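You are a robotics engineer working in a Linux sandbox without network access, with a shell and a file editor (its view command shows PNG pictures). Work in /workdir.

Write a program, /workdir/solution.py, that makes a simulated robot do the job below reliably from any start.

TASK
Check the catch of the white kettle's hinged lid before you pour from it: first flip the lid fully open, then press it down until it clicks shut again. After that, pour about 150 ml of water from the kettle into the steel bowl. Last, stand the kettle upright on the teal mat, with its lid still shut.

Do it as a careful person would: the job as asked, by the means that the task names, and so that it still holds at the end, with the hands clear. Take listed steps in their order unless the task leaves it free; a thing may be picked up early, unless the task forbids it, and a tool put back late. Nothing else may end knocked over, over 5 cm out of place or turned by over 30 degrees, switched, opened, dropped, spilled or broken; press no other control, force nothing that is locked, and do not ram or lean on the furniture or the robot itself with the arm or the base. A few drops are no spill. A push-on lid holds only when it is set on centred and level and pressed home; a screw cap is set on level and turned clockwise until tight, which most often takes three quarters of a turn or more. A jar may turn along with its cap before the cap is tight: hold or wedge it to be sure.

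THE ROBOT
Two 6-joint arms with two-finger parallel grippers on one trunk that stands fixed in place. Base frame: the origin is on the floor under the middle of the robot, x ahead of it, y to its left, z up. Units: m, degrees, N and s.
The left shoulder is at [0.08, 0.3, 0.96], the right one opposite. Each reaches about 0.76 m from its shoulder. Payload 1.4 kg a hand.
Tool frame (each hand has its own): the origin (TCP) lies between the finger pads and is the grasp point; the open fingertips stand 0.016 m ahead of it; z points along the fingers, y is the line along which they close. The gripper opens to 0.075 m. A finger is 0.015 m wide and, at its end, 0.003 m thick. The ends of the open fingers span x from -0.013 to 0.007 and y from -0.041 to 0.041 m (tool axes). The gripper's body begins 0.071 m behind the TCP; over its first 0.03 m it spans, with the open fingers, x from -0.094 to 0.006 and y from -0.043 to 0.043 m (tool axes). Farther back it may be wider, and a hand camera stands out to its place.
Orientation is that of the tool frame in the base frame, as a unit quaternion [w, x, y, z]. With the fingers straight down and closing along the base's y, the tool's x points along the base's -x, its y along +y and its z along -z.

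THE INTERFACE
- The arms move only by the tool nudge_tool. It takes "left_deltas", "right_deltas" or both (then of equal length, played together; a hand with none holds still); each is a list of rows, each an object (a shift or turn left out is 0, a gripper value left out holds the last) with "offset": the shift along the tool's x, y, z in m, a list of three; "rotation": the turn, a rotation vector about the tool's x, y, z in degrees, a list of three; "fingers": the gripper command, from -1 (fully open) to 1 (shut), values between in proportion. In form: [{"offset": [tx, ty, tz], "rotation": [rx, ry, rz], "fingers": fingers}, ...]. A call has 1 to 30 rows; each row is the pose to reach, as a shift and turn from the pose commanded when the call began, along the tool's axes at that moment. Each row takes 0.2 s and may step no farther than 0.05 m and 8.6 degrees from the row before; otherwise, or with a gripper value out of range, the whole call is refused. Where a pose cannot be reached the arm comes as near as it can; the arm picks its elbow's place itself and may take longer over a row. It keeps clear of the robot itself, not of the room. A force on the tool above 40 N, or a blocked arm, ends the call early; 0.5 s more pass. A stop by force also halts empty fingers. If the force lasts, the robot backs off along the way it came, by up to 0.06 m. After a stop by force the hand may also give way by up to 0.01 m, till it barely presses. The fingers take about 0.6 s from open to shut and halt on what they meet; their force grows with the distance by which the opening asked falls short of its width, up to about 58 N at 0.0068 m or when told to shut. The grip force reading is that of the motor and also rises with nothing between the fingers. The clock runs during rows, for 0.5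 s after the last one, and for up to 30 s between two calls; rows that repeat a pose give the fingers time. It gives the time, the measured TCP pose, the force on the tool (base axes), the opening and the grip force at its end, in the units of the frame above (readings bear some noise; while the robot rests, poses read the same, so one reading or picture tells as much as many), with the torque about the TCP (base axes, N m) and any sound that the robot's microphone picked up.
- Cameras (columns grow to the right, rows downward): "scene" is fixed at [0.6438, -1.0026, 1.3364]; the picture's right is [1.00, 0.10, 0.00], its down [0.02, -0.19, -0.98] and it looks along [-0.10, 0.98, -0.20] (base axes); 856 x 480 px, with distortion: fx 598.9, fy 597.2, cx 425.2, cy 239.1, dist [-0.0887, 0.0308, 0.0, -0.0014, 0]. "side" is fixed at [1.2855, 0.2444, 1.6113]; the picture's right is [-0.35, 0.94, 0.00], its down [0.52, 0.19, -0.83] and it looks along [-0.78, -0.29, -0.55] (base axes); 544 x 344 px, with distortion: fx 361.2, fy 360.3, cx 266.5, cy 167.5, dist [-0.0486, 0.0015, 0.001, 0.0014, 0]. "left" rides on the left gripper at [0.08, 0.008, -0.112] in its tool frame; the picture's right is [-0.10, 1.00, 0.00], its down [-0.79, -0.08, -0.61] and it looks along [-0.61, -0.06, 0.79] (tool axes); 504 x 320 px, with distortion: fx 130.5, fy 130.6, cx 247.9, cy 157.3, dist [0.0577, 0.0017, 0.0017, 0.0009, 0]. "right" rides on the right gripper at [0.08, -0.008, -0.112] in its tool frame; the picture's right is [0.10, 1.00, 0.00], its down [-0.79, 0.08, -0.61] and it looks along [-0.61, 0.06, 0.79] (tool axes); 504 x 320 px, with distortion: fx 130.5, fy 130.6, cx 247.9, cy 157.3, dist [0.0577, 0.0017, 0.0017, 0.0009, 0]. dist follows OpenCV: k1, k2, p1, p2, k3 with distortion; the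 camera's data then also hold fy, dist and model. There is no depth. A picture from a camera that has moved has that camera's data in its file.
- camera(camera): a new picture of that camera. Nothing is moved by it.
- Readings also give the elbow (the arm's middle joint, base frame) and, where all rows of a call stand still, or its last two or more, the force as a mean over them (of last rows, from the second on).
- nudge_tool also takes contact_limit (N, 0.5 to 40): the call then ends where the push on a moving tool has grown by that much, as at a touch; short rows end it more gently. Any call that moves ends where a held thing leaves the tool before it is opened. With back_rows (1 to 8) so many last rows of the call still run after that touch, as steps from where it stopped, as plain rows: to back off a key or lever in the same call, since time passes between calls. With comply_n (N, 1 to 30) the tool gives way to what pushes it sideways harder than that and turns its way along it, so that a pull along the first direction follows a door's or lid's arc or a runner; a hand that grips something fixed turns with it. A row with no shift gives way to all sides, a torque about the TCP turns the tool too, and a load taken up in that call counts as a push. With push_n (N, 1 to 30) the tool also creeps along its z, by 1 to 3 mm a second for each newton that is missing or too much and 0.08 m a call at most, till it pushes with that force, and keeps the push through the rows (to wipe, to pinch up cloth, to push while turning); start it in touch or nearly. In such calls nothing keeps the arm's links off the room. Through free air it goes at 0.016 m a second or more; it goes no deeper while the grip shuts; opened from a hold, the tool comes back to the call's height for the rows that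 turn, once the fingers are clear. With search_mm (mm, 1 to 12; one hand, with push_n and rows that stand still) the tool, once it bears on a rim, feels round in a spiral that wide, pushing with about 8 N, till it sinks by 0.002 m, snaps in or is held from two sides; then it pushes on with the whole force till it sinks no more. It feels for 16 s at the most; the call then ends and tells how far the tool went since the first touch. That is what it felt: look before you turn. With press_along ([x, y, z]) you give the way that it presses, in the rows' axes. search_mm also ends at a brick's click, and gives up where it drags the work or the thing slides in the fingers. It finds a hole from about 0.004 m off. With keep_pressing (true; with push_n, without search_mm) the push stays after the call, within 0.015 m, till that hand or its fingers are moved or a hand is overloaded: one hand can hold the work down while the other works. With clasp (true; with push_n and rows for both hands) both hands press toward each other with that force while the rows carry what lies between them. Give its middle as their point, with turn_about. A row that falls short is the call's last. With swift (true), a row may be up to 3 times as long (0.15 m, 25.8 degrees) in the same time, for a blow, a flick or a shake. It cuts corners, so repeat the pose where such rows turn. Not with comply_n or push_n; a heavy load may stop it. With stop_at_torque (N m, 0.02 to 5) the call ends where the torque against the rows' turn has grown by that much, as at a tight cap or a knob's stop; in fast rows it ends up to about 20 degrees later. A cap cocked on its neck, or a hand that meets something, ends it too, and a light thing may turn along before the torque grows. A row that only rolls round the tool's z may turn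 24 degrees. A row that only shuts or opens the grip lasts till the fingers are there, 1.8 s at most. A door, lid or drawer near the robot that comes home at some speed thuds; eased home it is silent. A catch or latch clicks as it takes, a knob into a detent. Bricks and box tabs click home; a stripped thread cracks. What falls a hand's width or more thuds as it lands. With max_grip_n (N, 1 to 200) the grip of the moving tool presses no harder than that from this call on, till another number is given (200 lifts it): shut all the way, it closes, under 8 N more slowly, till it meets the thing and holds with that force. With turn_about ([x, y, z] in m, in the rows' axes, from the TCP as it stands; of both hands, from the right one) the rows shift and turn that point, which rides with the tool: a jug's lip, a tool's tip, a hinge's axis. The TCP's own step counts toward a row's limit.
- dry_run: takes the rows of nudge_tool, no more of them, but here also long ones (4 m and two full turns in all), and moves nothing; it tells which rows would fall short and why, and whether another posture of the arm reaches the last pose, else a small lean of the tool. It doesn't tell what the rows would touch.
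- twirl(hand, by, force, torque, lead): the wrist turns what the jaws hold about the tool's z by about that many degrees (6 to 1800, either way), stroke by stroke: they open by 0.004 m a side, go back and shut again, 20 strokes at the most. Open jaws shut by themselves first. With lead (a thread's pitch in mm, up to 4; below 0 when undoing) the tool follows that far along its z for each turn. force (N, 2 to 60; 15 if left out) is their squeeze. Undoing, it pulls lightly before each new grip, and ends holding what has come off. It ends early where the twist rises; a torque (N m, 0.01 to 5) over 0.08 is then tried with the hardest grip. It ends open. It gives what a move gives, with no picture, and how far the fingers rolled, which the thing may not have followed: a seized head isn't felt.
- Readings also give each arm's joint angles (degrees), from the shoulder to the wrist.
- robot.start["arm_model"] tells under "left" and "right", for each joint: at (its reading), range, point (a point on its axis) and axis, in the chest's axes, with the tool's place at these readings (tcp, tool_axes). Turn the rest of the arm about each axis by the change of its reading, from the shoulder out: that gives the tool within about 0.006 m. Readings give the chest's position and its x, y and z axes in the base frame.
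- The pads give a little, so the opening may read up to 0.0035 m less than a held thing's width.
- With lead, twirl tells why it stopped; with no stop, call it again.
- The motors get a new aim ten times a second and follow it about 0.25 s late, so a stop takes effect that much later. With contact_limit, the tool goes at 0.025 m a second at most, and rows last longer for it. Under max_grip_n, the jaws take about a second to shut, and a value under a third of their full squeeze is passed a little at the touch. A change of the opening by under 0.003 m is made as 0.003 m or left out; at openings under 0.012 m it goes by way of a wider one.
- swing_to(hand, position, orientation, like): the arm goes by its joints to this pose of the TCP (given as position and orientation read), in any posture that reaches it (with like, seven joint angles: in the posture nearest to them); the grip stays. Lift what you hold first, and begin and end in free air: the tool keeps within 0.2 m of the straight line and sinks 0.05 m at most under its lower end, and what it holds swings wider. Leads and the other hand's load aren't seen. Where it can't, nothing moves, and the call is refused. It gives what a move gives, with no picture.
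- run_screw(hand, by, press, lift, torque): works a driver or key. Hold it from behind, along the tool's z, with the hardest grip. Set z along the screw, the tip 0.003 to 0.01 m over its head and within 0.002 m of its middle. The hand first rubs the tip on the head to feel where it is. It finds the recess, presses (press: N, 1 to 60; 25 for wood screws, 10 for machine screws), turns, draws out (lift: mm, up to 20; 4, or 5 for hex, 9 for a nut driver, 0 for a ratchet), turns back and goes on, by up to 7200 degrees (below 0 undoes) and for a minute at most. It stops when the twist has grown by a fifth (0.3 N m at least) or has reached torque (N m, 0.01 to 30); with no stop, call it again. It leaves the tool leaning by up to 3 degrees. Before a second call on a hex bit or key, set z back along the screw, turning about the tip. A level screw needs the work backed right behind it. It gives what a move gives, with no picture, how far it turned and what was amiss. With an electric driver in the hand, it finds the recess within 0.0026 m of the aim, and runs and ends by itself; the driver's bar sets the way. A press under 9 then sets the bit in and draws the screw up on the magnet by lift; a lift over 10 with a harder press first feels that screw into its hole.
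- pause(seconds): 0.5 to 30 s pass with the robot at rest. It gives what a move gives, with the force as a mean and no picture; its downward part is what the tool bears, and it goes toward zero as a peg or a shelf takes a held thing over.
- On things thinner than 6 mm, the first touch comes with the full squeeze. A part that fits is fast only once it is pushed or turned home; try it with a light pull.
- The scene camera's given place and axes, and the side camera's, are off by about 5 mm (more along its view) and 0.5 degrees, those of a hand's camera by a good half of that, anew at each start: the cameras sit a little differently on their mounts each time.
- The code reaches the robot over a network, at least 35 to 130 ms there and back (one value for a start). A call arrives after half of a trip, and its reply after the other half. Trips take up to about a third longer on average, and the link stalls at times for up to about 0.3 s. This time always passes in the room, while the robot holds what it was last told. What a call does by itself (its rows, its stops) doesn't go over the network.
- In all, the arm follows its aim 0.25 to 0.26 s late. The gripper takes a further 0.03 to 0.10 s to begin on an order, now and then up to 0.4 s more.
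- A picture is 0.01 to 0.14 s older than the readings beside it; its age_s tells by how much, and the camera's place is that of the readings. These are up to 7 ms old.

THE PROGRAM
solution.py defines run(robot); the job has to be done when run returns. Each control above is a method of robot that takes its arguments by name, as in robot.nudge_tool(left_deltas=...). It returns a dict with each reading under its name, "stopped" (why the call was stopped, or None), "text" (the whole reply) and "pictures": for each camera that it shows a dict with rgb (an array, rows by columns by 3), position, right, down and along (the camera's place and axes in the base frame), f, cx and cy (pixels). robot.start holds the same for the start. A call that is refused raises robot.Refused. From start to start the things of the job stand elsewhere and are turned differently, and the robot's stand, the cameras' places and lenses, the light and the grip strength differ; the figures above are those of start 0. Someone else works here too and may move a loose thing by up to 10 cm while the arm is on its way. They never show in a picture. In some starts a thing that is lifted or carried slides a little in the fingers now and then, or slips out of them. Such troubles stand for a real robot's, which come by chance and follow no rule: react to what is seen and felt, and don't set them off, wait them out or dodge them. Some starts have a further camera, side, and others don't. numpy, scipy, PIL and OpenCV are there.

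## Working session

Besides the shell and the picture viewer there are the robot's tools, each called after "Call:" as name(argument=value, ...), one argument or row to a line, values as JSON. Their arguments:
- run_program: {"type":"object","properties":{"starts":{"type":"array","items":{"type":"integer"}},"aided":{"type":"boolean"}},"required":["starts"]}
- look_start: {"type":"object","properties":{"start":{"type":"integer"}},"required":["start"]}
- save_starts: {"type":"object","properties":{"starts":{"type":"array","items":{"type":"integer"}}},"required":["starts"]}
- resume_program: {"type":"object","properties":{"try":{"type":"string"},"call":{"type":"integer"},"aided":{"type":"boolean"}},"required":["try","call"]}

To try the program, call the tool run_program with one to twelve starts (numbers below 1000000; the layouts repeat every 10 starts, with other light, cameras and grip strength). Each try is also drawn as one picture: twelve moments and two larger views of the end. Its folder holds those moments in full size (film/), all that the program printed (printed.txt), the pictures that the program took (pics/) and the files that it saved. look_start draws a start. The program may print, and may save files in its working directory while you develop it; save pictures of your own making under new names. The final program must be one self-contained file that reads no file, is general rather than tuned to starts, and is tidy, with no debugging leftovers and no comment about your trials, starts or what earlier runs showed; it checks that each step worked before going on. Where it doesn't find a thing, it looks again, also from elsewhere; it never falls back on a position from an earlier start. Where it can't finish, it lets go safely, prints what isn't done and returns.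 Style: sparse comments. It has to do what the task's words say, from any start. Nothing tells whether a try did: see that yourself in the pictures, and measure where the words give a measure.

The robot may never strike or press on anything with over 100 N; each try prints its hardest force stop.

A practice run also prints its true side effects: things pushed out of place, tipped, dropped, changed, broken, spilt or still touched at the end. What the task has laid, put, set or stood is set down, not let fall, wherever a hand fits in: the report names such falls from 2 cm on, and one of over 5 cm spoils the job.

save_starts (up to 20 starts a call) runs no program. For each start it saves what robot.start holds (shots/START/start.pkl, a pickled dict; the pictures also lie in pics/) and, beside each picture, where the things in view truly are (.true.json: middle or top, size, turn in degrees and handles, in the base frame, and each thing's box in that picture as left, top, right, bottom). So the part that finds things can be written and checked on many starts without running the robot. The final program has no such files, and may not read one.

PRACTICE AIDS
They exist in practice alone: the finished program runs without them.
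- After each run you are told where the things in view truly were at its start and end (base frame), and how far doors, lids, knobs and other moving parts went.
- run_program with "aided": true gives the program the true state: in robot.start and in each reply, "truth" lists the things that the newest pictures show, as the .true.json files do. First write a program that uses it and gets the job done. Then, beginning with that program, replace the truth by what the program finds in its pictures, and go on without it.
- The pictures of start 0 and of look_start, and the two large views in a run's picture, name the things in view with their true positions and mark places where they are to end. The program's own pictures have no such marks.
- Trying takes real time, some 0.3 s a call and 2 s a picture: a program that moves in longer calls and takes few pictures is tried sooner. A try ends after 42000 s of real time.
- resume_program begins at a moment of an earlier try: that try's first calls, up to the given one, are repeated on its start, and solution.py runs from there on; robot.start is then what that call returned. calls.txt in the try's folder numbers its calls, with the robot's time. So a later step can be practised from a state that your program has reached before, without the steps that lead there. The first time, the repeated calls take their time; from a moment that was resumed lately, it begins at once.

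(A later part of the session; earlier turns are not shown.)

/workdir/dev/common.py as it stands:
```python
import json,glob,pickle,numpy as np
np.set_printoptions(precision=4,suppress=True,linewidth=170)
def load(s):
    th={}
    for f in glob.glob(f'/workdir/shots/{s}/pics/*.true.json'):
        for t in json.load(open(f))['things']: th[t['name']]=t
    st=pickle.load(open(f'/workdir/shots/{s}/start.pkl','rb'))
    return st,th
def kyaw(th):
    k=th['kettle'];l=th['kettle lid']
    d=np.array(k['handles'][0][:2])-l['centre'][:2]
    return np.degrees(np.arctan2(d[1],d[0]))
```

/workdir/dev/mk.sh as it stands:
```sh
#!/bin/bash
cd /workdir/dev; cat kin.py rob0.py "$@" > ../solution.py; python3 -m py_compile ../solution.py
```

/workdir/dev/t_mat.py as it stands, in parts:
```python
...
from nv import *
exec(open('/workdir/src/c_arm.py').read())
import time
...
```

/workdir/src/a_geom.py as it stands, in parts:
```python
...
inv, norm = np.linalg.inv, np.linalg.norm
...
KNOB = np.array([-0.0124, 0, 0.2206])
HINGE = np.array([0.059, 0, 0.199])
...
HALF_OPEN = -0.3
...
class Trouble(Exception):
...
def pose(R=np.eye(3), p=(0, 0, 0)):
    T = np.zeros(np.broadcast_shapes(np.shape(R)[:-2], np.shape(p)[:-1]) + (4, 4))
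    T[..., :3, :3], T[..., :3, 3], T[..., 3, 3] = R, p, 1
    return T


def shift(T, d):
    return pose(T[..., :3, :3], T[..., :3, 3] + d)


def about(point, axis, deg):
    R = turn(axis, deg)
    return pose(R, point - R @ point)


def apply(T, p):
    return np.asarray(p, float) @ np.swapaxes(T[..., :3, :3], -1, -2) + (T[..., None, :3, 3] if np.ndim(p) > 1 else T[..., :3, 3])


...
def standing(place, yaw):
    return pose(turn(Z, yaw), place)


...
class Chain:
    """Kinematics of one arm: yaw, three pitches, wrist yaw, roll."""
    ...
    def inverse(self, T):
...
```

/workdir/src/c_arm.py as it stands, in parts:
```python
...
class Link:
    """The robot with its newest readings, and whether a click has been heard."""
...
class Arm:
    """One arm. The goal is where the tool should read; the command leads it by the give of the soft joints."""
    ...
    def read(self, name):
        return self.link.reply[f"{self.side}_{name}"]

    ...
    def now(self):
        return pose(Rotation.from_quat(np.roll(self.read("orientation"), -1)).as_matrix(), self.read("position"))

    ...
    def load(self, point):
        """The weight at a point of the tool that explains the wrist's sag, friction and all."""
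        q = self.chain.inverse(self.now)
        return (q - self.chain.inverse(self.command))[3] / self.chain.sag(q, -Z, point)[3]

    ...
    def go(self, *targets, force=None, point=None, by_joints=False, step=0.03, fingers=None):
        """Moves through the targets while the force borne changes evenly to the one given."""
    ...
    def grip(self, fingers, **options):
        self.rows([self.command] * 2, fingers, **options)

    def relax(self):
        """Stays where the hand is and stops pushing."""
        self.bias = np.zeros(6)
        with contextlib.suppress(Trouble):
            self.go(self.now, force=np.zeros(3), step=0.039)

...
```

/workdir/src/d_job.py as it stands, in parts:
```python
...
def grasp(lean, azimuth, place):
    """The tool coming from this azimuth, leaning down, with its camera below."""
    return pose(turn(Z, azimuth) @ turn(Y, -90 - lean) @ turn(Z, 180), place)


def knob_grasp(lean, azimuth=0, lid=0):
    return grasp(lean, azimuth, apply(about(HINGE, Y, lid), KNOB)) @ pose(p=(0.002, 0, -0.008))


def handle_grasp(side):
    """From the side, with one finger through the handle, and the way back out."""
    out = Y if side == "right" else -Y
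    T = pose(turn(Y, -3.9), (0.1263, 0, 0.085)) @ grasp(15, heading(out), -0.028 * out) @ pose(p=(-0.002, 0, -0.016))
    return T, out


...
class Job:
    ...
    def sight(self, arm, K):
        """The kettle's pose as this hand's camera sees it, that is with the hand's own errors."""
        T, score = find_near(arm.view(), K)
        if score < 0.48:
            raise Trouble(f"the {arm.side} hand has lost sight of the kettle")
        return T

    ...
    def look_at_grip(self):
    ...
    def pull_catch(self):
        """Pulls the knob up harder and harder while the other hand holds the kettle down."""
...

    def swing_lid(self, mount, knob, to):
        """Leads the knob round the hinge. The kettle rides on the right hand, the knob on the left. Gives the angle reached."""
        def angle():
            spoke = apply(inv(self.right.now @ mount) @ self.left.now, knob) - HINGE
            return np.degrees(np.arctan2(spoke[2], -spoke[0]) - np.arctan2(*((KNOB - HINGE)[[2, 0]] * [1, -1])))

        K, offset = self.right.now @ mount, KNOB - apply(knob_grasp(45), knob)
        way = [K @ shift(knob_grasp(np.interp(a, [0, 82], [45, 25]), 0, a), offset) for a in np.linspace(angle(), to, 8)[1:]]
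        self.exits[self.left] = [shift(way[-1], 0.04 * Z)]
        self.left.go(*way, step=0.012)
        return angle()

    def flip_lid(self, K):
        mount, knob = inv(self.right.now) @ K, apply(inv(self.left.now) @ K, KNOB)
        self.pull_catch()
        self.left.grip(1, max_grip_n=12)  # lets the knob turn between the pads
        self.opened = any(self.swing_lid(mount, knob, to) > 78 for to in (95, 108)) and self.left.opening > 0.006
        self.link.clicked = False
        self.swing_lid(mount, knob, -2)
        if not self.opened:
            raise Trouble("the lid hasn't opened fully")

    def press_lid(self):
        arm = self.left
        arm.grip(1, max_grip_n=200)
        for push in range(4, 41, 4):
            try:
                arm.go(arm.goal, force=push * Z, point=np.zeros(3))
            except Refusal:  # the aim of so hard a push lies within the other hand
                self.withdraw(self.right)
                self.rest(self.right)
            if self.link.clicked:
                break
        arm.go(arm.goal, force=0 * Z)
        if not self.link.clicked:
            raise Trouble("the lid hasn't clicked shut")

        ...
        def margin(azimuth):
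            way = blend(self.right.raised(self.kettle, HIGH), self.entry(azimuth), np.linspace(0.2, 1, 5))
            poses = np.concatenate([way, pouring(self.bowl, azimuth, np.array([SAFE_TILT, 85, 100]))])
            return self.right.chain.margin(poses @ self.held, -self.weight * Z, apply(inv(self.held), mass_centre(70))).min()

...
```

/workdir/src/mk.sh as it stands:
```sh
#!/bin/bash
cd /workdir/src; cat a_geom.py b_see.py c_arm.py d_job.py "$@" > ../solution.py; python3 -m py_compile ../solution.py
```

Call:
resume_program(
  try="027_start119",
  call=82,
  aided=true,
)

```text
start 119: the program ran to its end; ended at 80 s after 7 calls; force stops 0; side effects: kettle is still touched; picture: runs/028_start119/film.png
truly, at the start (base frame, m): kettle lid middle [0.5, 0.165, 1.099], turned to -0.0 degrees (shut 0.0, open 82.0); kettle middle [0.476, 0.151, 0.998], turned -150.0 degrees; steel mixing bowl middle [0.647, -0.166, 0.962], turned 154.0 degrees; silicone mat middle [0.7, 0.171, 0.903], turned -90.0 degrees; kettle switch middle [0.406, 0.222, 0.922], turned to -0.0 degrees (shut 0.0, open 14.0); silicone spatula middle [0.468, -0.581, 0.906], turned -90.0 degrees; medium glass beaker middle [0.701, 0.35, 0.947], turned -102.0 degrees
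truly, at the end (base frame, m): kettle lid middle [0.431, 0.186, 1.156], turned to 82.0 degrees (shut 0.0, open 82.0); kettle middle [0.451, 0.178, 0.998], turned 158.0 degrees; steel mixing bowl middle [0.647, -0.166, 0.962], turned 154.0 degrees; silicone mat middle [0.7, 0.171, 0.903], turned -90.0 degrees; kettle switch middle [0.465, 0.277, 0.922], turned to 0.0 degrees (shut 0.0, open 14.0); medium glass beaker middle [0.701, 0.35, 0.947], turned -102.0 degrees; rinsing beaker middle [0.724, 0.477, 0.963], turned -82.0 degrees
truly, parts that move: kettle lid turns from 0 (shut) to 82 (open) degrees: -0 at the start, -0 to 82 on the way, 82 at the end; kettle switch turns from 0 (shut) to 14 (open) degrees: -0 at the start, -0 to -0 on the way, 0 at the end
start  lid 82.0 [0.428, 0.188, 1.157] yaw 159.0 tilt 1 foot 0.899
opened  lid 82.0 [0.43, 0.187, 1.156] yaw 158.0 tilt 0 foot 0.9
up  lid 82.0 [0.43, 0.186, 1.156] yaw 158.0 tilt 0 foot 0.9
later  lid 82.0 [0.431, 0.186, 1.156] yaw 158.0 tilt 0 foot 0.9
```

```bash
cd /workdir; python3 - <<'E'
p='src/d_job.py'; s=open(p).read()
a=s.index('    def swing_lid('); b=s.index('    def press_lid(')
s=s[:a]+'''    def swing_lid(self, mount, knob, to):
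        """Leads the knob round the hinge. The kettle rides on the right hand, the knob on the left. Gives the angle reached."""
        def angle():
            spoke = apply(inv(self.right.now @ mount) @ self.left.now, knob) - HINGE
            return np.degrees(np.arctan2(spoke[2], -spoke[0]) - np.arctan2(*((KNOB - HINGE)[[2, 0]] * [1, -1])))

        angles = np.linspace(angle(), to, 8)[1:]
        way = self.right.now @ mount @ knob_grasp(np.interp(angles, [0, 82], [45, 25]), 0, angles, knob)
        self.exits[self.left] = [shift(way[-1], 0.04 * Z)]
        self.left.go(*way, step=0.012)
        return angle()

    def flip_lid(self, K):
        mount, knob = inv(self.right.now) @ K, apply(inv(self.left.now) @ K, KNOB)
        self.pull_catch()
        self.left.grip(1, max_grip_n=12)  # lets the knob turn between the pads
        with contextlib.suppress(Trouble):
            self.opened = any(self.swing_lid(mount, knob, to) > 78 for to in (95, 108)) and self.left.opening > 0.006
            self.link.clicked = False
            self.swing_lid(mount, knob, -2)
            if self.opened and self.left.opening > 0.006:
                return
        self.left.grip(HALF_OPEN)  # the lid may still stand open: the fingertips push it over
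        self.swing_lid(mount, 0.055 * Z, 85)
        self.left.grip(1)
        self.swing_lid(mount, 0.025 * Z, 15)
        raise Trouble("the lid hasn't followed the hand")

'''+s[b:]
s=s.replace('''def knob_grasp(lean, azimuth=0, lid=0):
    return grasp(lean, azimuth, apply(about(HINGE, Y, lid), KNOB)) @ pose(p=(0.002, 0, -0.008))
''','''def knob_grasp(lean, azimuth=0, lid=0, knob=(-0.002, 0, 0.008)):
    return grasp(lean, azimuth, apply(about(HINGE, Y, lid), KNOB)) @ inv(pose(p=knob))
''')
open(p,'w').write(s)
E
cat > src/x_exp2.py <<'E'
import os
def run(robot):
    job = Job(robot); link, L, R = job.link, job.left, job.right
    job.bowl = np.array([0.647, -0.166, 0.9]); job.kettle = standing((0.472, 0.172, 0.9), 159)
    job.holder, job.held = R, handle_grasp('right')[0]; job.look_at_grip()
    K = job.sight(L, standing((0.477, 0.161, 0.912), 159))
    mount, knob = inv(R.now) @ K, apply(inv(L.now) @ K, KNOB); print('knob', knob)
    job.pull_catch(); L.grip(1, max_grip_n=12)
    for to in (45, 70, 95, 70, 55, 40, 25):
        job.swing_lid(mount, knob, to)
        print('   true knob in tool (as read)', f(apply(inv(R.now @ mount), L.now[:3, 3])), 'vs', f(knob_grasp(np.interp(TRUTH['kettle lid']['now'], [0, 82], [45, 25]), 0, TRUTH['kettle lid']['now'], knob)[:3, 3]))
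    job.swing_lid(mount, knob, 95)
    L.grip(HALF_OPEN)
    job.swing_lid(mount, 0.055 * Z, 85)
    L.grip(1)
    for to in (70, 55, 40, 15): job.swing_lid(mount, 0.025 * Z, to)
E
cd src; ./mk.sh x_log.py x_exp2.py; python3 - <<'E'
import sys; sys.path.insert(0,'/workdir/dev')
for f in ('a_geom.py','b_see.py','c_arm.py','d_job.py'): exec(open('/workdir/src/'+f).read())
a=np.array([0,40.,82]); print(np.abs(knob_grasp(np.array([45,35,25.]),0,a)[1]-knob_grasp(35,0,40)).max())
E
```

```text
0.0
```

Call:
resume_program(
  try="027_start119",
  call=59,
  aided=true,
)

```text
start 119: the program crashed; ended at 81 s after 34 calls; force stops 0; side effects: kettle is still touched; picture: runs/029_start119/film.png
truly, at the start (base frame, m): kettle lid middle [0.5, 0.165, 1.099], turned to -0.0 degrees (shut 0.0, open 82.0); kettle middle [0.476, 0.151, 0.998], turned -150.0 degrees; steel mixing bowl middle [0.647, -0.166, 0.962], turned 154.0 degrees; silicone mat middle [0.7, 0.171, 0.903], turned -90.0 degrees; kettle switch middle [0.406, 0.222, 0.922], turned to -0.0 degrees (shut 0.0, open 14.0); silicone spatula middle [0.468, -0.581, 0.906], turned -90.0 degrees; medium glass beaker middle [0.701, 0.35, 0.947], turned -102.0 degrees
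truly, at the end (base frame, m): kettle lid middle [0.48, 0.165, 1.102], turned to 2.9 degrees (shut 0.0, open 82.0); kettle middle [0.455, 0.176, 0.998], turned 158.0 degrees; steel mixing bowl middle [0.647, -0.166, 0.962], turned 154.0 degrees; silicone mat middle [0.7, 0.171, 0.903], turned -90.0 degrees; kettle switch middle [0.469, 0.275, 0.922], turned to 0.0 degrees (shut 0.0, open 14.0); medium glass beaker middle [0.701, 0.35, 0.947], turned -102.0 degrees; rinsing beaker middle [0.724, 0.477, 0.963], turned -82.0 degrees
truly, parts that move: kettle lid turns from 0 (shut) to 82 (open) degrees: -0 at the start, -0 to 82 on the way, 2.9 at the end; kettle switch turns from 0 (shut) to 14 (open) degrees: -0 at the start, -0 to -0 on the way, 0 at the end
74.8   114 #27] swung 70 est 67.5 gaps 0.023 0.0211 errL [ 2. -3.  6.] errR [ 9. -5.  0.] F [0. 0. 0.] [0. 0. 0.]  lid 65.1 [0.45, 0.177, 1.151] yaw 158.0 tilt 0 foot 0.9
   true knob in tool (as read) [0.059 0.004 0.282] vs [0.056 0.001 0.276]
[  76.1   118 #29] swung 95 est 84.7 gaps 0.023 0.0211 errL [ 7. -5. 12.] errR [ 8. -5. -0.] F [0. 0. 0.] [0. 0. 0.]  lid 82.0 [0.433, 0.185, 1.156] yaw 158.0 tilt 1 foot 0.899
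   true knob in tool (as read) [0.084 0.004 0.282] vs [0.079 0.001 0.275]
[  77.4   121 #31] swung 70 est 70.4 gaps 0.023 0.0211 errL [-0. -4.  6.] errR [ 9. -5.  0.] F [0. 0. 0.] [0. 0. 0.]  lid 68.0 [0.447, 0.179, 1.153] yaw 158.0 tilt 0 foot 0.9
   true knob in tool (as read) [0.063 0.005 0.282] vs [0.060 0.001 0.276]
[  78.5   124 #33] swung 55 est 54.6 gaps 0.0228 0.0211 errL [-0. -3.  4.] errR [ 9. -5.  0.] F [0. 0. 0.] [0. 0. 0.]  lid 52.2 [0.46, 0.173, 1.145] yaw 158.0 tilt 0 foot 0.9
   true knob in tool (as read) [0.042 0.004 0.277] vs [0.040 0.001 0.272]
[  80.9   128 #34] >> nudge_tool ['stopped in row 2 (left hand): the held thing left the tool; the commanded pose is now the measured one']
[  80.9   128 #34] TROUBLE in swing_lid the left arm was stopped (stopped in row 2 (left hand): the held thing left the tool; the commanded pose is now the measured one) best 0  lid 52.2 [0.46, 0.173, 1.145] yaw 158.0 tilt 0 foot 0.9
Traceback (most recent call last):
  File "solution.py", line 1262, in run
    job.swing_lid(mount, knob, to)
    ~~~~~~~~~~~~~^^^^^^^^^^^^^^^^^
  File "solution.py", line 1205, in new
    try: r = old(self, *a, **k)
             ~~~^^^^^^^^^^^^^^^
  File "solution.py", line 907, in swing_lid
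    self.left.go(*way, step=0.012)
    ~~~~~~~~~~~~^^^^^^^^^^^^^^^^^^
  File "solution.py", line 1240, in go
    _go(self, *t, **k)
    ~~~^^^^^^^^^^^^^^^
  File "solution.py", line 549, in go
    self.rows(poses, fingers)
    ~~~~~~~~~^^^^^^^^^^^^^^^^
  File "solution.py", line 519, in rows
    self.check(reply)
    ~~~~~~~~~~^^^^^^^
  File "solution.py", line 510, in check
    raise Trouble(f"the {self.side} arm was stopped ({reply['stopped'] or 'out of reach'})")
<run_path>.Trouble: the left arm was stopped (stopped in row 2 (left hand): the held thing left the tool; the commanded pose is now the measured one)
```

```bash
cd /workdir; sed -i 's/for to in (45, 70, 95, 70, 55, 40, 25):/for to in (95,):/' src/x_exp2.py; cd src; ./mk.sh x_log.py x_exp2.py
```

```text
(no output)
```

Call:
resume_program(
  try="027_start119",
  call=59,
  aided=true,
)

```text
start 119: the program crashed; ended at 77 s after 28 calls; force stops 0; side effects: kettle is still touched; picture: runs/030_start119/film.png
truly, at the start (base frame, m): kettle lid middle [0.5, 0.165, 1.099], turned to -0.0 degrees (shut 0.0, open 82.0); kettle middle [0.476, 0.151, 0.998], turned -150.0 degrees; steel mixing bowl middle [0.647, -0.166, 0.962], turned 154.0 degrees; silicone mat middle [0.7, 0.171, 0.903], turned -90.0 degrees; kettle switch middle [0.406, 0.222, 0.922], turned to -0.0 degrees (shut 0.0, open 14.0); silicone spatula middle [0.468, -0.581, 0.906], turned -90.0 degrees; medium glass beaker middle [0.701, 0.35, 0.947], turned -102.0 degrees
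truly, at the end (base frame, m): kettle lid middle [0.432, 0.185, 1.156], turned to 81.9 degrees (shut 0.0, open 82.0); kettle middle [0.452, 0.177, 0.998], turned 158.0 degrees; steel mixing bowl middle [0.647, -0.166, 0.962], turned 154.0 degrees; silicone mat middle [0.7, 0.171, 0.903], turned -90.0 degrees; kettle switch middle [0.466, 0.276, 0.922], turned to 0.0 degrees (shut 0.0, open 14.0); medium glass beaker middle [0.701, 0.35, 0.947], turned -102.0 degrees; rinsing beaker middle [0.724, 0.477, 0.963], turned -82.0 degrees
truly, parts that move: kettle lid turns from 0 (shut) to 82 (open) degrees: -0 at the start, -0 to 82 on the way, 81.9 at the end; kettle switch turns from 0 (shut) to 14 (open) degrees: -0 at the start, -0 to -0 on the way, 0 at the end
93 1.1399] err [ 0. -1.  2.] lag [-0.0  2.8  2.6  8.0  0.4 -0.1] 0.0226
[  62.6    21 #11]      go r F 8.0 at [0.3395 0.2349 1.0191] err [-2. -0. -4.] lag [ -0.0  -3.2  -2.5 -10.5   0.2  -5.0] 0.0211
[  63.4    24 #12]      go l F -12.0 at [0.4751 0.1691 1.1405] err [ 0. -1.  3.] lag [ 0.1  3.4  3.1  9.7  0.7 -0.1] 0.0226
[  64.2    25 #13]      go r F 10.0 at [0.3388 0.2344 1.0170] err [-3. -1. -6.] lag [ -0.0  -4.0  -3.0 -13.0   0.2  -6.1] 0.0211
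[  65.0    28 #14]      go l F -14.0 at [0.4741 0.1696 1.1465] err [-1. -0.  9.] lag [ 0.0  3.9  2.5 12.0  0.7 -0.2] 0.0226
[  65.8    29 #15]      go r F 12.0 at [0.3433 0.2320 1.0162] err [ 2. -3. -7.] lag [ -0.5  -4.8  -3.7 -15.6   0.4  -7.3] 0.0211
[  66.6    31 #16]      go l F -16.0 at [0.4644 0.1702 1.1714] err [-10.   0.  34.] lag [ 0.0  1.6  2.4 13.6  0.2 -0.2] 0.0226
[  67.8    34 #17]      go l F 0.0 at [0.4629 0.1711 1.1689] err [-2.  1. -2.] lag [-0.1 -0.1  0.3  0.4 -0.1 -0.0] 0.0226
[  71.1    43 #22] popped gaps 0.0226 0.0211 errL [-2.  1. -2.] errR [ 7. -4.  0.] F [0. 0. 0.] [0. 0. 0.]  lid 27.6 [0.472, 0.169, 1.126] yaw 158.0 tilt 0 foot 0.9
[  74.6    52 #25] swung 95 est 84.9 gaps 0.0233 0.0211 errL [ 6. -5. 12.] errR [ 6. -4. -0.] F [0. 0. 0.] [0. 0. 0.]  lid 82.0 [0.43, 0.187, 1.156] yaw 159.0 tilt 1 foot 0.899
   true knob in tool (as read) [0.084 0.004 0.282] vs [0.079 0.001 0.275]
[  75.8    56 #27] swung 95 est 85.1 gaps 0.0233 0.0211 errL [ 7. -5. 12.] errR [ 5. -3. -0.] F [0. 0. 0.] [0. 0. 0.]  lid 82.0 [0.429, 0.187, 1.157] yaw 159.0 tilt 1 foot 0.899
[  77.3    59 #28] >> nudge_tool ["left hand out of reach, approached as far as the arm can: row 1 (row 1: the arm can't take that pose from this posture; short by 0.0 m and 3.0 degrees)"]
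Traceback (most recent call last):
  File "solution.py", line 1265, in run
    L.grip(HALF_OPEN)
    ~~~~~~^^^^^^^^^^^
  File "solution.py", line 565, in grip
    self.rows([self.command] * 2, fingers, **options)
    ~~~~~~~~~^^^^^^^^^^^^^^^^^^^^^^^^^^^^^^^^^^^^^^^^
  File "solution.py", line 519, in rows
    self.check(reply)
    ~~~~~~~~~~^^^^^^^
  File "solution.py", line 510, in check
    raise Trouble(f"the {self.side} arm was stopped ({reply['stopped'] or 'out of reach'})")
<run_path>.Trouble: the left arm was stopped (out of reach)
```

```bash
cd /workdir; cat > /tmp/t1.py <<'E'
import sys; sys.path.insert(0,'/workdir/dev')
for f in ('a_geom.py','b_see.py','c_arm.py','d_job.py'): exec(open('/workdir/src/'+f).read())
from common import *
np.set_printoptions(precision=1,suppress=True)
st,th=load(9)
ch=Chain(st,'left'); print(ch.low,ch.high,ch.crook)
for K in (standing((0.477,0.161,0.912),159), standing((0.43,0.09,0.9),164), standing((0.42,0.17,0.9),165),standing((0.43,0.08,0.9),131)):
  for lean,a,knob in ((45,0,.008),(35,40,.008),(25,82,.008),(25,95,.008),(25,108,.008),(25,85,.055),(25,85,.025),(35,85,.055),(40,85,.055)):
    T=K@knob_grasp(lean,0,a,(0,0,knob)); print(lean,a,knob,ch.inverse(T),ch.margin(T).round(1))
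  print()
E
python3 /tmp/t1.py; tail -5 runs/030_start119/calls.txt; ls runs/030_start119/film
```

```text
[-148.  -88.    2.  -88.    2. -118.] [173. 118. 175.  88. 178. 118.] 13.760782559005769
45 0 0.008 [17.9 15.  59.2 60.8 87.8 -2.2] 12.7
35 40 0.008 [17.3  1.4 71.9 51.8 87.  -2.1] 19.0
25 82 0.008 [ 16.1 -17.6  93.4  39.2  85.6  -2.1] 29.8
25 95 0.008 [ 15.7 -21.2  96.8  39.5  85.2  -2.2] 31.5
25 108 0.008 [ 15.3 -24.8 100.8  39.1  84.9  -2.4] 33.5
25 85 0.055 [ 14.9 -24.   91.9  47.2  84.4  -2.6] 29.1
25 85 0.025 [ 15.7 -20.5  93.5  42.1  85.2  -2.3] 29.9
35 85 0.055 [ 15.6 -12.2  73.1  64.2  85.6  -3.1] 19.6
40 85 0.055 [16.  -5.1 61.8 73.5 86.2 -3.2] 14.0

45 0 0.008 [ 32.7  10.9  67.2  58.1 101.7  11.9] 16.7
35 40 0.008 [ 35.8  -1.5  77.4  50.7 106.1  11.7] 21.8
25 82 0.008 [ 42.1 -18.8  96.6  39.7 113.5  11.7] 31.4
25 95 0.008 [ 44.1 -22.   99.5  40.4 115.2  12.7] 32.9
25 108 0.008 [ 46.1 -25.2 103.1  40.4 117.   13.7] 34.7
25 85 0.055 [ 48.4 -24.1  94.1  49.  119.1  15. ] 30.2
25 85 0.025 [ 44.4 -21.4  96.3  43.  115.6  12.9] 31.3
35 85 0.055 [ 44.6 -13.2  76.4  65.4 113.1  17.4] 21.3
40 85 0.055 [ 42.8  -7.   66.3  73.9 110.2  18. ] 14.1

45 0 0.008 [21.1  0.3 79.2 55.6 94.3  4.3] 22.7
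35 40 0.008 [ 22.5 -11.7  86.6  50.3  96.2   4.3] 26.4
25 82 0.008 [ 25.7 -29.4 102.6  42.1  99.7   4.6] 34.4
25 95 0.008 [ 26.8 -32.8 105.1  43.2 100.7   5. ] 35.7
25 108 0.008 [ 28.  -36.4 108.3  43.7 101.8   5.6] 37.2
25 85 0.055 [ 29.5 -34.9  99.   51.7 103.1   6.2] 32.6
25 85 0.025 [ 27.  -32.1 101.9  45.7 100.9   5.1] 34.0
35 85 0.055 [ 27.1 -23.6  83.1  66.2  99.9   7. ] 21.8
40 85 0.055 [ 26.1 -17.5  74.3  73.7  98.5   7.2] 14.3

45 0 0.008 [ 26.7  13.   64.3  59.9  74.4 -16.2] 15.3
35 40 0.008 [ 22.7   0.9  74.7  52.4  68.7 -15.8] 20.5
25 82 0.008 [ 14.9 -15.7  94.   41.1  59.4 -16. ] 30.1
25 95 0.008 [ 12.6 -18.6  96.8  41.9  57.4 -17.3] 31.5
25 108 0.008 [ 10.2 -21.5 100.4  42.   55.4 -18.8] 33.3
25 85 0.055 [  7.5 -20.2  91.1  51.   53.1 -20.5] 28.7
25 85 0.025 [ 12.1 -18.   93.6  44.6  57.  -17.6] 29.9
35 85 0.055 [ 11.9  -9.6  72.9  67.9  60.4 -23.4] 19.6
40 85 0.055 [ 14.1  -3.3  62.4  76.6  64.  -24.2] 11.4

83 74.6 s nudge_tool
84 74.6 s camera
85 75.8 s nudge_tool
86 75.8 s camera
87 77.3 s nudge_tool
00_54s.png
01_59s.png
02_59s.png
03_64s.png
04_69s.png
05_69s.png
06_71s.png
07_71s.png
08_75s.png
09_76s.png
10_76s.png
11_77s.png
```

```bash
cd /workdir; cat > src/x_exp2.py <<'E'
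def run(robot):
    link = Link(robot); L = Arm(link, 'left'); R = Arm(link, 'right')
    print(L.read('joint angles'), R.read('joint angles'), L.now, R.now)
    for rows in ([{}], [{"fingers": -0.3}], [{"offset": [0, 0, -0.02]}], [{"offset": [0, 0, -0.02]}, {"offset": [0, 0, -0.04]}], [{"offset": [0, 0, 0.02]}], [{"offset": [-0.02, 0, 0]}], [{"offset": [0.02, 0, 0]}], [{"offset": [0, 0.02, 0]}], [{"offset": [0, -0.02, 0]}]):
        try: print(rows, robot.dry_run(left_deltas=[{"offset": [0, 0, 0], **r} for r in rows])['text'][:300])
        except Exception as e: print(rows, e)
    r = robot.nudge_tool(left_deltas=[{"offset": [0, 0, 0], "fingers": -0.3}] * 2); print(r['text'])
    r = robot.nudge_tool(left_deltas=[{"offset": [0, 0, 0], "fingers": -0.3}] * 2); print(r['text'])
E
cd src; ./mk.sh x_log.py x_exp2.py
```

```text
(no output)
```

Call:
resume_program(
  try="030_start119",
  call=85,
  aided=true,
)

```text
start 119: the program ran to its end; ended at 79 s after 11 calls; force stops 0; side effects: kettle is still touched; picture: runs/031_start119/film.png
truly, at the start (base frame, m): kettle lid middle [0.5, 0.165, 1.099], turned to -0.0 degrees (shut 0.0, open 82.0); kettle middle [0.476, 0.151, 0.998], turned -150.0 degrees; steel mixing bowl middle [0.647, -0.166, 0.962], turned 154.0 degrees; silicone mat middle [0.7, 0.171, 0.903], turned -90.0 degrees; kettle switch middle [0.406, 0.222, 0.922], turned to -0.0 degrees (shut 0.0, open 14.0); silicone spatula middle [0.468, -0.581, 0.906], turned -90.0 degrees; medium glass beaker middle [0.701, 0.35, 0.947], turned -102.0 degrees
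truly, at the end (base frame, m): kettle lid middle [0.432, 0.185, 1.156], turned to 81.9 degrees (shut 0.0, open 82.0); kettle middle [0.452, 0.177, 0.998], turned 158.0 degrees; steel mixing bowl middle [0.647, -0.166, 0.962], turned 154.0 degrees; silicone mat middle [0.7, 0.171, 0.903], turned -90.0 degrees; kettle switch middle [0.466, 0.276, 0.922], turned to 0.0 degrees (shut 0.0, open 14.0); medium glass beaker middle [0.701, 0.35, 0.947], turned -102.0 degrees; rinsing beaker middle [0.724, 0.477, 0.963], turned -82.0 degrees
truly, parts that move: kettle lid turns from 0 (shut) to 82 (open) degrees: -0 at the start, -0 to 82 on the way, 81.9 at the end; kettle switch turns from 0 (shut) to 14 (open) degrees: -0 at the start, -0 to -0 on the way, 0 at the end
0.3298  1.1895]
 [ 0.      0.      0.      1.    ]] [[-0.0893 -0.9594  0.2677  0.3469]
 [-0.1204  0.2772  0.9532  0.2321]
 [-0.9887  0.0529 -0.1402  1.0232]
 [ 0.      0.      0.      1.    ]]
[{}] every row is in reach
[{'fingers': -0.3}] every row is in reach
[{'offset': [0, 0, -0.02]}] every row is in reach
[{'offset': [0, 0, -0.02]}, {'offset': [0, 0, -0.04]}] every row is in reach
[{'offset': [0, 0, 0.02]}] every row is in reach
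[{'offset': [-0.02, 0, 0]}] every row is in reach
[{'offset': [0.02, 0, 0]}] every row is in reach
[{'offset': [0, 0.02, 0]}] every row is in reach
[{'offset': [0, -0.02, 0]}] every row is in reach
time_s: 77.9
left_position: [0.3924, 0.1991, 1.1897]
left_orientation: [0.565, 0.158, 0.799, -0.13]
left_wrist_force: [0.7, -0.5, 0.9]
left_mean force: [0.96, -0.23, 1.22]
left_moment: [0.03, -0.02, -0.05]
left_finger_gap: 0.0492
left_grip_force: 0.0
left_joint angles: [11.5, -24.6, 0.0, 102.4, 31.7, 78.0, -2.4]
left_elbow: [-0.028, 0.318, 1.2]
left hand out of reach, approached as far as the arm can: row 1 (row 1: the arm can't take that pose from this posture; short by 0.0 m and 3.0 degrees)
right_position: [0.3483, 0.2321, 1.0239]
right_orientation: [0.512, -0.433, 0.617, 0.412]
right_wrist_force: [0.4, 0.1, -0.9]
right_mean force: [0.69, -1.28, 0.04]
right_moment: [0.05, 0.08, 0.06]
right_finger_gap: 0.0211
right_grip_force: 59.0
right_joint angles: [56.9, 28.0, 0.0, 97.2, -27.0, 73.2, 1.5]
right_elbow: [0.1391, -0.179, 1.193]
left joints allow a turn about the tool's z of: [110.0, -120.0]
chest position: [0.0002, -0.0, 0.96]
chest axes: [[1.0, 0.0, 0.0], [0.0, 1.0, 0.0], [0.0, 0.0, 1.0]]
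time_s: 78.9
left_position: [0.3924, 0.1991, 1.1896]
left_orientation: [0.565, 0.158, 0.799, -0.13]
left_wrist_force: [-0.8, 0.0, 0.9]
left_mean force: [0.43, -0.11, 0.32]
left_moment: [0.0, -0.03, -0.02]
left_finger_gap: 0.0492
left_grip_force: 0.1
left_joint angles: [11.5, -24.6, 0.0, 102.4, 31.7, 78.0, -2.4]
left_elbow: [-0.028, 0.318, 1.2]
right_position: [0.3483, 0.2321, 1.0239]
right_orientation: [0.512, -0.433, 0.617, 0.412]
right_wrist_force: [0.0, -0.9, 0.0]
right_mean force: [0.83, -0.96, -0.35]
right_moment: [0.06, 0.08, 0.04]
right_finger_gap: 0.0211
right_grip_force: 58.7
right_joint angles: [56.9, 28.0, 0.0, 97.2, -27.0, 73.2, 1.5]
right_elbow: [0.1391, -0.179, 1.193]
left joints allow a turn about the tool's z of: [110.0, -120.0]
chest position: [0.0002, -0.0, 0.96]
chest axes: [[1.0, 0.0, 0.0], [0.0, 1.0, 0.0], [0.0, 0.0, 1.0]]
```

View /workdir/runs/030_start119/film/11_77s.png

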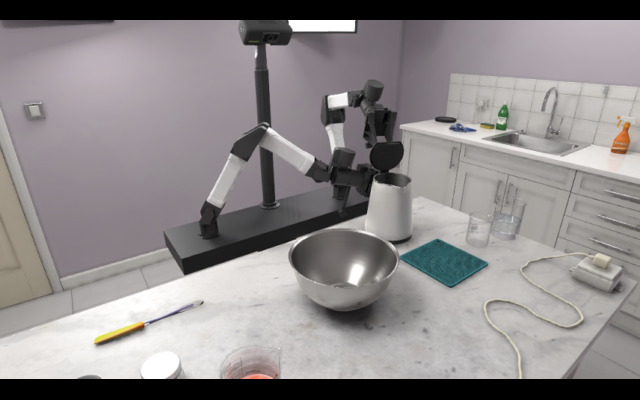

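```bash
cd /workdir; python3 - <<'E'
p='src/c_arm.py'; s=open(p).read()
s=s.replace('''        self.rows([self.command] * 2, fingers, **options)
''','''        try:
            self.rows([self.command] * 2, fingers, **options)
        except Trouble:  # once more from where the hand has come to
            self.rows([self.command] * 2, fingers, **options)
''')
open(p,'w').write(s)
p='src/d_job.py'; s=open(p).read()
s=s.replace('''        self.left.grip(HALF_OPEN)  # the lid may still stand open: the fingertips push it over
        self.swing_lid(mount, 0.055 * Z, 85)
''','''        self.left.relax()
        self.left.grip(HALF_OPEN)
        self.swing_lid(mount, 0.05 * Z, 85)  # the lid may still stand open: the fingertips push it over
''')
open(p,'w').write(s)
E
cat > src/x_exp2.py <<'E'
def run(robot):
    job = Job(robot); link, L, R = job.link, job.left, job.right
    job.bowl = np.array([0.647, -0.166, 0.9]); job.kettle = standing((0.472, 0.172, 0.9), 159)
    job.holder, job.held = R, handle_grasp('right')[0]; job.look_at_grip()
    K = job.sight(L, standing((0.477, 0.161, 0.912), 159))
    mount, knob = inv(R.now) @ K, apply(inv(L.now) @ K, KNOB); print('knob', knob)
    job.pull_catch(); L.grip(1, max_grip_n=12)
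    job.swing_lid(mount, knob, 95)
    L.relax(); L.grip(HALF_OPEN)
    job.swing_lid(mount, 0.05 * Z, 85)
    L.grip(1)
    for to in (70, 55, 40, 15): job.swing_lid(mount, 0.025 * Z, to)
E
cd src; ./mk.sh x_log.py x_exp2.py
```

```text
(no output)
```

Call:
resume_program(
  try="027_start119",
  call=59,
  aided=true,
)

```text
start 119: the program ran to its end; ended at 88 s after 38 calls; force stops 0; side effects: kettle is still touched; picture: runs/032_start119/film.png
truly, at the start (base frame, m): kettle lid middle [0.5, 0.165, 1.099], turned to -0.0 degrees (shut 0.0, open 82.0); kettle middle [0.476, 0.151, 0.998], turned -150.0 degrees; steel mixing bowl middle [0.647, -0.166, 0.962], turned 154.0 degrees; silicone mat middle [0.7, 0.171, 0.903], turned -90.0 degrees; kettle switch middle [0.406, 0.222, 0.922], turned to -0.0 degrees (shut 0.0, open 14.0); silicone spatula middle [0.468, -0.581, 0.906], turned -90.0 degrees; medium glass beaker middle [0.701, 0.35, 0.947], turned -102.0 degrees
truly, at the end (base frame, m): kettle lid middle [0.477, 0.168, 1.102], turned to 2.9 degrees (shut 0.0, open 82.0); kettle middle [0.452, 0.178, 0.998], turned 158.0 degrees; steel mixing bowl middle [0.647, -0.166, 0.962], turned 154.0 degrees; silicone mat middle [0.7, 0.171, 0.903], turned -90.0 degrees; kettle switch middle [0.465, 0.277, 0.922], turned to 0.0 degrees (shut 0.0, open 14.0); medium glass beaker middle [0.701, 0.35, 0.947], turned -102.0 degrees; rinsing beaker middle [0.724, 0.477, 0.963], turned -82.0 degrees
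truly, parts that move: kettle lid turns from 0 (shut) to 82 (open) degrees: -0 at the start, -0 to 82 on the way, 2.9 at the end; kettle switch turns from 0 (shut) to 14 (open) degrees: -0 at the start, -0 to -0 on the way, 0 at the end
.1  2.1  2.2  6.3  0.5 -0.1] 0.0226
[  61.0    16 #9]      go r F 6.0 at [0.3411 0.2343 1.0203] err [-1. -1. -3.] lag [-0.2 -2.4 -1.8 -8.1  0.0 -3.9] 0.0211
[  61.8    18 #10]      go l F -10.0 at [0.4750 0.1694 1.1401] err [ 0. -1.  3.] lag [ 0.0  2.8  2.5  8.1  0.5 -0.1] 0.0226
[  62.6    20 #11]      go r F 8.0 at [0.3397 0.2347 1.0193] err [-2. -0. -4.] lag [ -0.0  -3.3  -2.3 -10.8   0.3  -4.9] 0.0211
[  63.4    22 #12]      go l F -12.0 at [0.4752 0.1692 1.1406] err [ 1. -1.  3.] lag [ 0.0  3.4  3.0  9.7  0.5 -0.1] 0.0226
[  64.3    24 #13]      go r F 10.0 at [0.3396 0.2340 1.0172] err [-2. -1. -6.] lag [ -0.1  -4.1  -3.1 -12.8   0.4  -6.1] 0.0211
[  65.1    26 #14]      go l F -14.0 at [0.4746 0.1689 1.1431] err [-0. -1.  6.] lag [ 0.1  3.9  3.2 11.6  0.7 -0.2] 0.0226
[  65.9    28 #15]      go r F 12.0 at [0.3422 0.2326 1.0164] err [ 1. -3. -7.] lag [ -0.4  -4.8  -3.7 -15.7   0.5  -7.3] 0.0211
[  66.7    29 #16]      go l F -16.0 at [0.4661 0.1698 1.1686] err [-9. -0. 31.] lag [ 0.1  1.9  2.6 13.4  0.3 -0.2] 0.0226
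[  67.9    32 #17]      go l F 0.0 at [0.4645 0.1709 1.1659] err [-2.  1. -3.] lag [-0.1 -0.1  0.3  0.4  0.1  0.2] 0.0226
[  71.1    40 #22] popped gaps 0.0226 0.0211 errL [-2.  1. -3.] errR [ 6. -3.  0.] F [0. 0. 0.] [0. 0. 0.]  lid 24.4 [0.473, 0.169, 1.123] yaw 159.0 tilt 0 foot 0.9
[  74.6    48 #25] swung 95 est 84.6 gaps 0.0233 0.0211 errL [ 6. -5. 12.] errR [ 5. -3. -0.] F [0. 0. 0.] [0. 0. 0.]  lid 82.0 [0.429, 0.188, 1.157] yaw 159.0 tilt 1 foot 0.899
[  75.5    49 #26]      go l F 0.0 at [0.3920 0.1992 1.1897] err [-0. -1.  0.] lag [-0.0 -0.1  0.1 -0.2 -0.3  0.0] 0.0233
[  78.5    56 #29] swung 85 est 85.6 gaps 0.0492 0.0211 errL [-1.  0.  0.] errR [ 6. -3.  1.] F [0. 0. 0.] [0. 0. 0.]  lid 81.9 [0.431, 0.186, 1.156] yaw 158.0 tilt 0 foot 0.9
[  84.0    67 #32] swung 70 est 70.3 gaps 0.0007 0.0211 errL [-0.  1.  0.] errR [ 6. -3.  1.] F [0. 0. 0.] [0. 0. 0.]  lid 74.3 [0.438, 0.183, 1.155] yaw 158.0 tilt 0 foot 0.9
[  85.1    70 #34] swung 55 est 55.4 gaps 0.0007 0.0211 errL [-1.  0. -0.] errR [ 6. -3.  1.] F [0. 0. 0.] [0. 0. 0.]  lid 2.9 [0.477, 0.168, 1.102] yaw 158.0 tilt 0 foot 0.9
[  86.2    73 #36] swung 40 est 39.9 gaps 0.0007 0.0211 errL [ 0.  1. -0.] errR [ 6. -3.  1.] F [0. 0. 0.] [0. 0. 0.]  lid 2.9 [0.477, 0.168, 1.102] yaw 158.0 tilt 0 foot 0.9
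[  87.6    77 #38] swung 15 est 15.6 gaps 0.0007 0.0211 errL [0. 1. 1.] errR [ 6. -3.  1.] F [0. 0. 0.] [0. 0. 0.]  lid 2.9 [0.477, 0.168, 1.102] yaw 158.0 tilt 0 foot 0.9
```

```bash
cd /workdir; ls runs | sed -n 18,26p; cut -c1-150 runs/022_*/printed.txt | head -120
```

```text
018_start2
019_start2
020_start2
021_start2
022_start2
023_start0
023_start2
023_start4
023_start5
70.0 95.4 [12.63 12.23 12.16 13.71 14.03 13.59 13.56] 10.398 [33.1  0.4 82.4 -9.2 78.5 74.2]
   look  0.57 52 K [0.4227 0.0758 1.1052] up [ 0.4765 -0.8026  0.3588] tool in K [ 0.1253 -0.0142  0.0936] z [-0.0024 -0.9713 -0.2377]
71.0 101.9 [12.52 12.14 11.94 13.53 14.26 13.87 14.18] 10.598 [32.6  0.3 82.5 -9.5 77.9 75.4]
72.0 108.0 [12.1  11.94 12.02 13.76 13.66 14.05 13.84] 10.523 [32.1  0.3 82.7 -9.9 77.3 76.5]
73.0 114.0 [11.93 12.27 11.82 13.63 14.03 14.22 14.35] 10.787 [ 31.6   0.2  82.9 -10.2  76.8  77.7]
   look  0.51 52 K [0.4209 0.0725 1.1089] up [ 0.4967 -0.8121  0.3063] tool in K [ 0.1256 -0.01    0.0923] z [ 0.0275 -0.9721 -0.233 ]
74.0 120.1 [12.21 12.45 12.27 13.32 13.83 13.74 14.  ] 10.71 [ 31.    0.2  83.  -10.6  76.2  78.8]
75.0 126.2 [11.82 12.15 12.24 13.72 13.61 13.83 13.65] 10.582 [ 30.5   0.2  83.2 -10.9  75.6  80. ]
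76.0 132.2 [12.16 11.93 11.82 13.52 14.02 13.5  13.99] 10.527 [ 30.    0.1  83.4 -11.3  75.   81.1]
   look  0.54 51 K [0.4191 0.0703 1.1173] up [ 0.5213 -0.8162  0.2493] tool in K [ 0.1261 -0.0066  0.092 ] z [ 0.0665 -0.9747 -0.2135]
77.0 138.3 [11.49 12.17 12.08 12.85 13.68 13.84 13.9 ] 10.702 [ 29.4   0.1  83.6 -11.7  74.4  82.3]
78.0 144.3 [12.37 11.94 12.05 13.23 13.72 13.5  13.21] 10.371 [ 28.9   0.1  83.8 -12.1  73.9  83.4]
79.0 150.3 [12.35 11.95 12.09 13.46 13.71 13.85 13.67] 10.633 [ 28.3   0.1  84.  -12.5  73.3  84.6]
   look  0.46 51 K [0.4171 0.0672 1.1257] up [ 0.5566 -0.8071  0.1969] tool in K [ 0.1264 -0.006   0.0927] z [ 0.0708 -0.9818 -0.1759]
80.0 156.6 [12.   11.67 11.39 12.98 13.79 13.62 13.82] 10.497 [ 27.8   0.   84.2 -12.9  72.7  85.8]
81.0 162.6 [11.7  11.41 11.57 13.29 13.66 13.57 13.93] 10.508 [ 27.2   0.   84.4 -13.3  72.2  87. ]
82.0 168.6 [11.76 12.14 11.61 13.07 13.22 13.48 13.17] 10.516 [ 26.7   0.   84.7 -13.7  71.6  88.2]
   look  0.45 51 K [0.4142 0.0618 1.1322] up [ 0.5968 -0.7876  0.1534] tool in K [ 0.1257 -0.0116  0.094 ] z [ 0.037  -0.9901 -0.1357]
83.0 174.7 [11.54 11.22 11.94 13.15 13.12 13.21 13.15] 10.359 [ 26.1   0.1  84.9 -14.1  71.1  89.4]
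84.0 180.8 [10.93 11.5  10.93 12.81 12.9  12.61 13.05] 10.139 [ 25.6   0.1  84.7 -14.2  70.5  90.6]
85.0 187.0 [11.07 11.43 11.05 12.68 12.97 13.06 12.73] 10.209 [ 25.    0.2  84.6 -14.4  70.   91.8]
   look  0.61 51 K [0.4144 0.0589 1.1416] up [ 0.6085 -0.7875  0.0975] tool in K [ 0.1257 -0.0136  0.0942] z [ 0.0158 -0.992  -0.1255]
86.0 193.1 [10.89 11.17 11.   12.6  13.14 12.82 12.99] 10.24 [ 24.5   0.3  84.4 -14.5  69.5  93. ]
87.0 199.1 [11.85 11.43 11.43 12.8  12.92 12.75 12.81] 10.375 [ 23.9   0.4  84.3 -14.7  69.   94.2]
88.0 205.1 [10.96 10.76 11.25 12.72 13.21 13.18 12.59] 10.255 [ 23.4   0.5  84.2 -14.8  68.4  95.4]
   look  0.55 51 K [0.4152 0.0558 1.1531] up [ 0.6098 -0.7911  0.0477] tool in K [ 0.1258 -0.0138  0.0946] z [ 0.0141 -0.9923 -0.1231]
89.0 211.2 [10.83 10.89 10.83 12.71 12.66 12.44 12.36] 10.043 [ 22.8   0.6  84.1 -15.   67.9  96.6]
90.0 217.2 [10.51 10.85 10.56 11.65 12.48 12.59 12.39] 10.11 [ 22.3   0.7  84.  -15.2  67.4  97.8]
91.0 223.2 [10.62 10.22 10.47 11.84 11.97 12.17 12.46] 9.969 [ 21.7   0.8  83.9 -15.4  66.9  99.1]
   look  0.53 51 K [0.4149 0.0518 1.1655] up [ 0.6146 -0.7888 -0.0097] tool in K [ 0.1261 -0.0138  0.0943] z [ 0.0134 -0.9919 -0.1262]
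92.0 229.3 [10.36 10.52 10.09 11.22 11.71 12.11 11.26] 9.607 [ 21.1   0.9  83.8 -15.6  66.5 100.3]
93.0 235.6 [10.22 10.08  9.89 11.77 11.32 11.58 11.76] 9.619 [ 20.6   1.1  83.7 -15.8  66.  101.5]
94.0 241.6 [ 9.47  9.74  9.53 11.1  11.56 11.11 11.01] 9.198 [ 20.    1.2  83.7 -16.1  65.5 102.8]
   look  0.56 50 K [0.4171 0.0486 1.1827] up [ 0.6176 -0.7847 -0.0533] tool in K [ 0.126  -0.0138  0.0943] z [ 0.0124 -0.9919 -0.1265]
95.0 247.7 [ 9.88 10.02 10.01 10.96 11.17 10.7  11.23] 9.415 [ 19.5   1.3  83.6 -16.3  65.1 104. ]
96.0 253.9 [ 9.06  9.47  9.17 10.29 11.14 10.65 11.07] 9.162 [ 18.9   1.5  83.6 -16.6  64.6 105.3]
97.0 260.0 [ 8.95  9.42  9.02 10.37 10.21 10.5  10.52] 9.025 [ 18.4   1.6  83.6 -16.9  64.2 106.5]
   look  0.56 50 K [0.4166 0.0433 1.1974] up [ 0.6215 -0.7755 -0.1109] tool in K [ 0.1257 -0.0137  0.094 ] z [ 0.0136 -0.992  -0.1259]
[10.35 10.22 10.71 12.11 12.03 12.38 12.3 ] 8.985
[10.46 10.53 10.1  11.87 12.27 11.77 12.22] 8.772
[11.08 10.91 10.51 12.05 12.31 12.28 11.83] 8.892
   look  0.6 51 K [0.4147 0.07   1.1213] up [ 0.5584 -0.7518  0.3507] tool in K [ 0.1256 -0.0138  0.0943] z [ 0.0147 -0.9918 -0.1267]
look     318.0 l err [ 4.  1. 10.] [-0.3  1.4 -4.1  1.9  0.1 -0.0] lag [-0.29  1.29 -3.88  1.83  0.11 -0.04] F [2.4, -3.2, 2.7] M [0.05, 0.08, 0.02] g
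```

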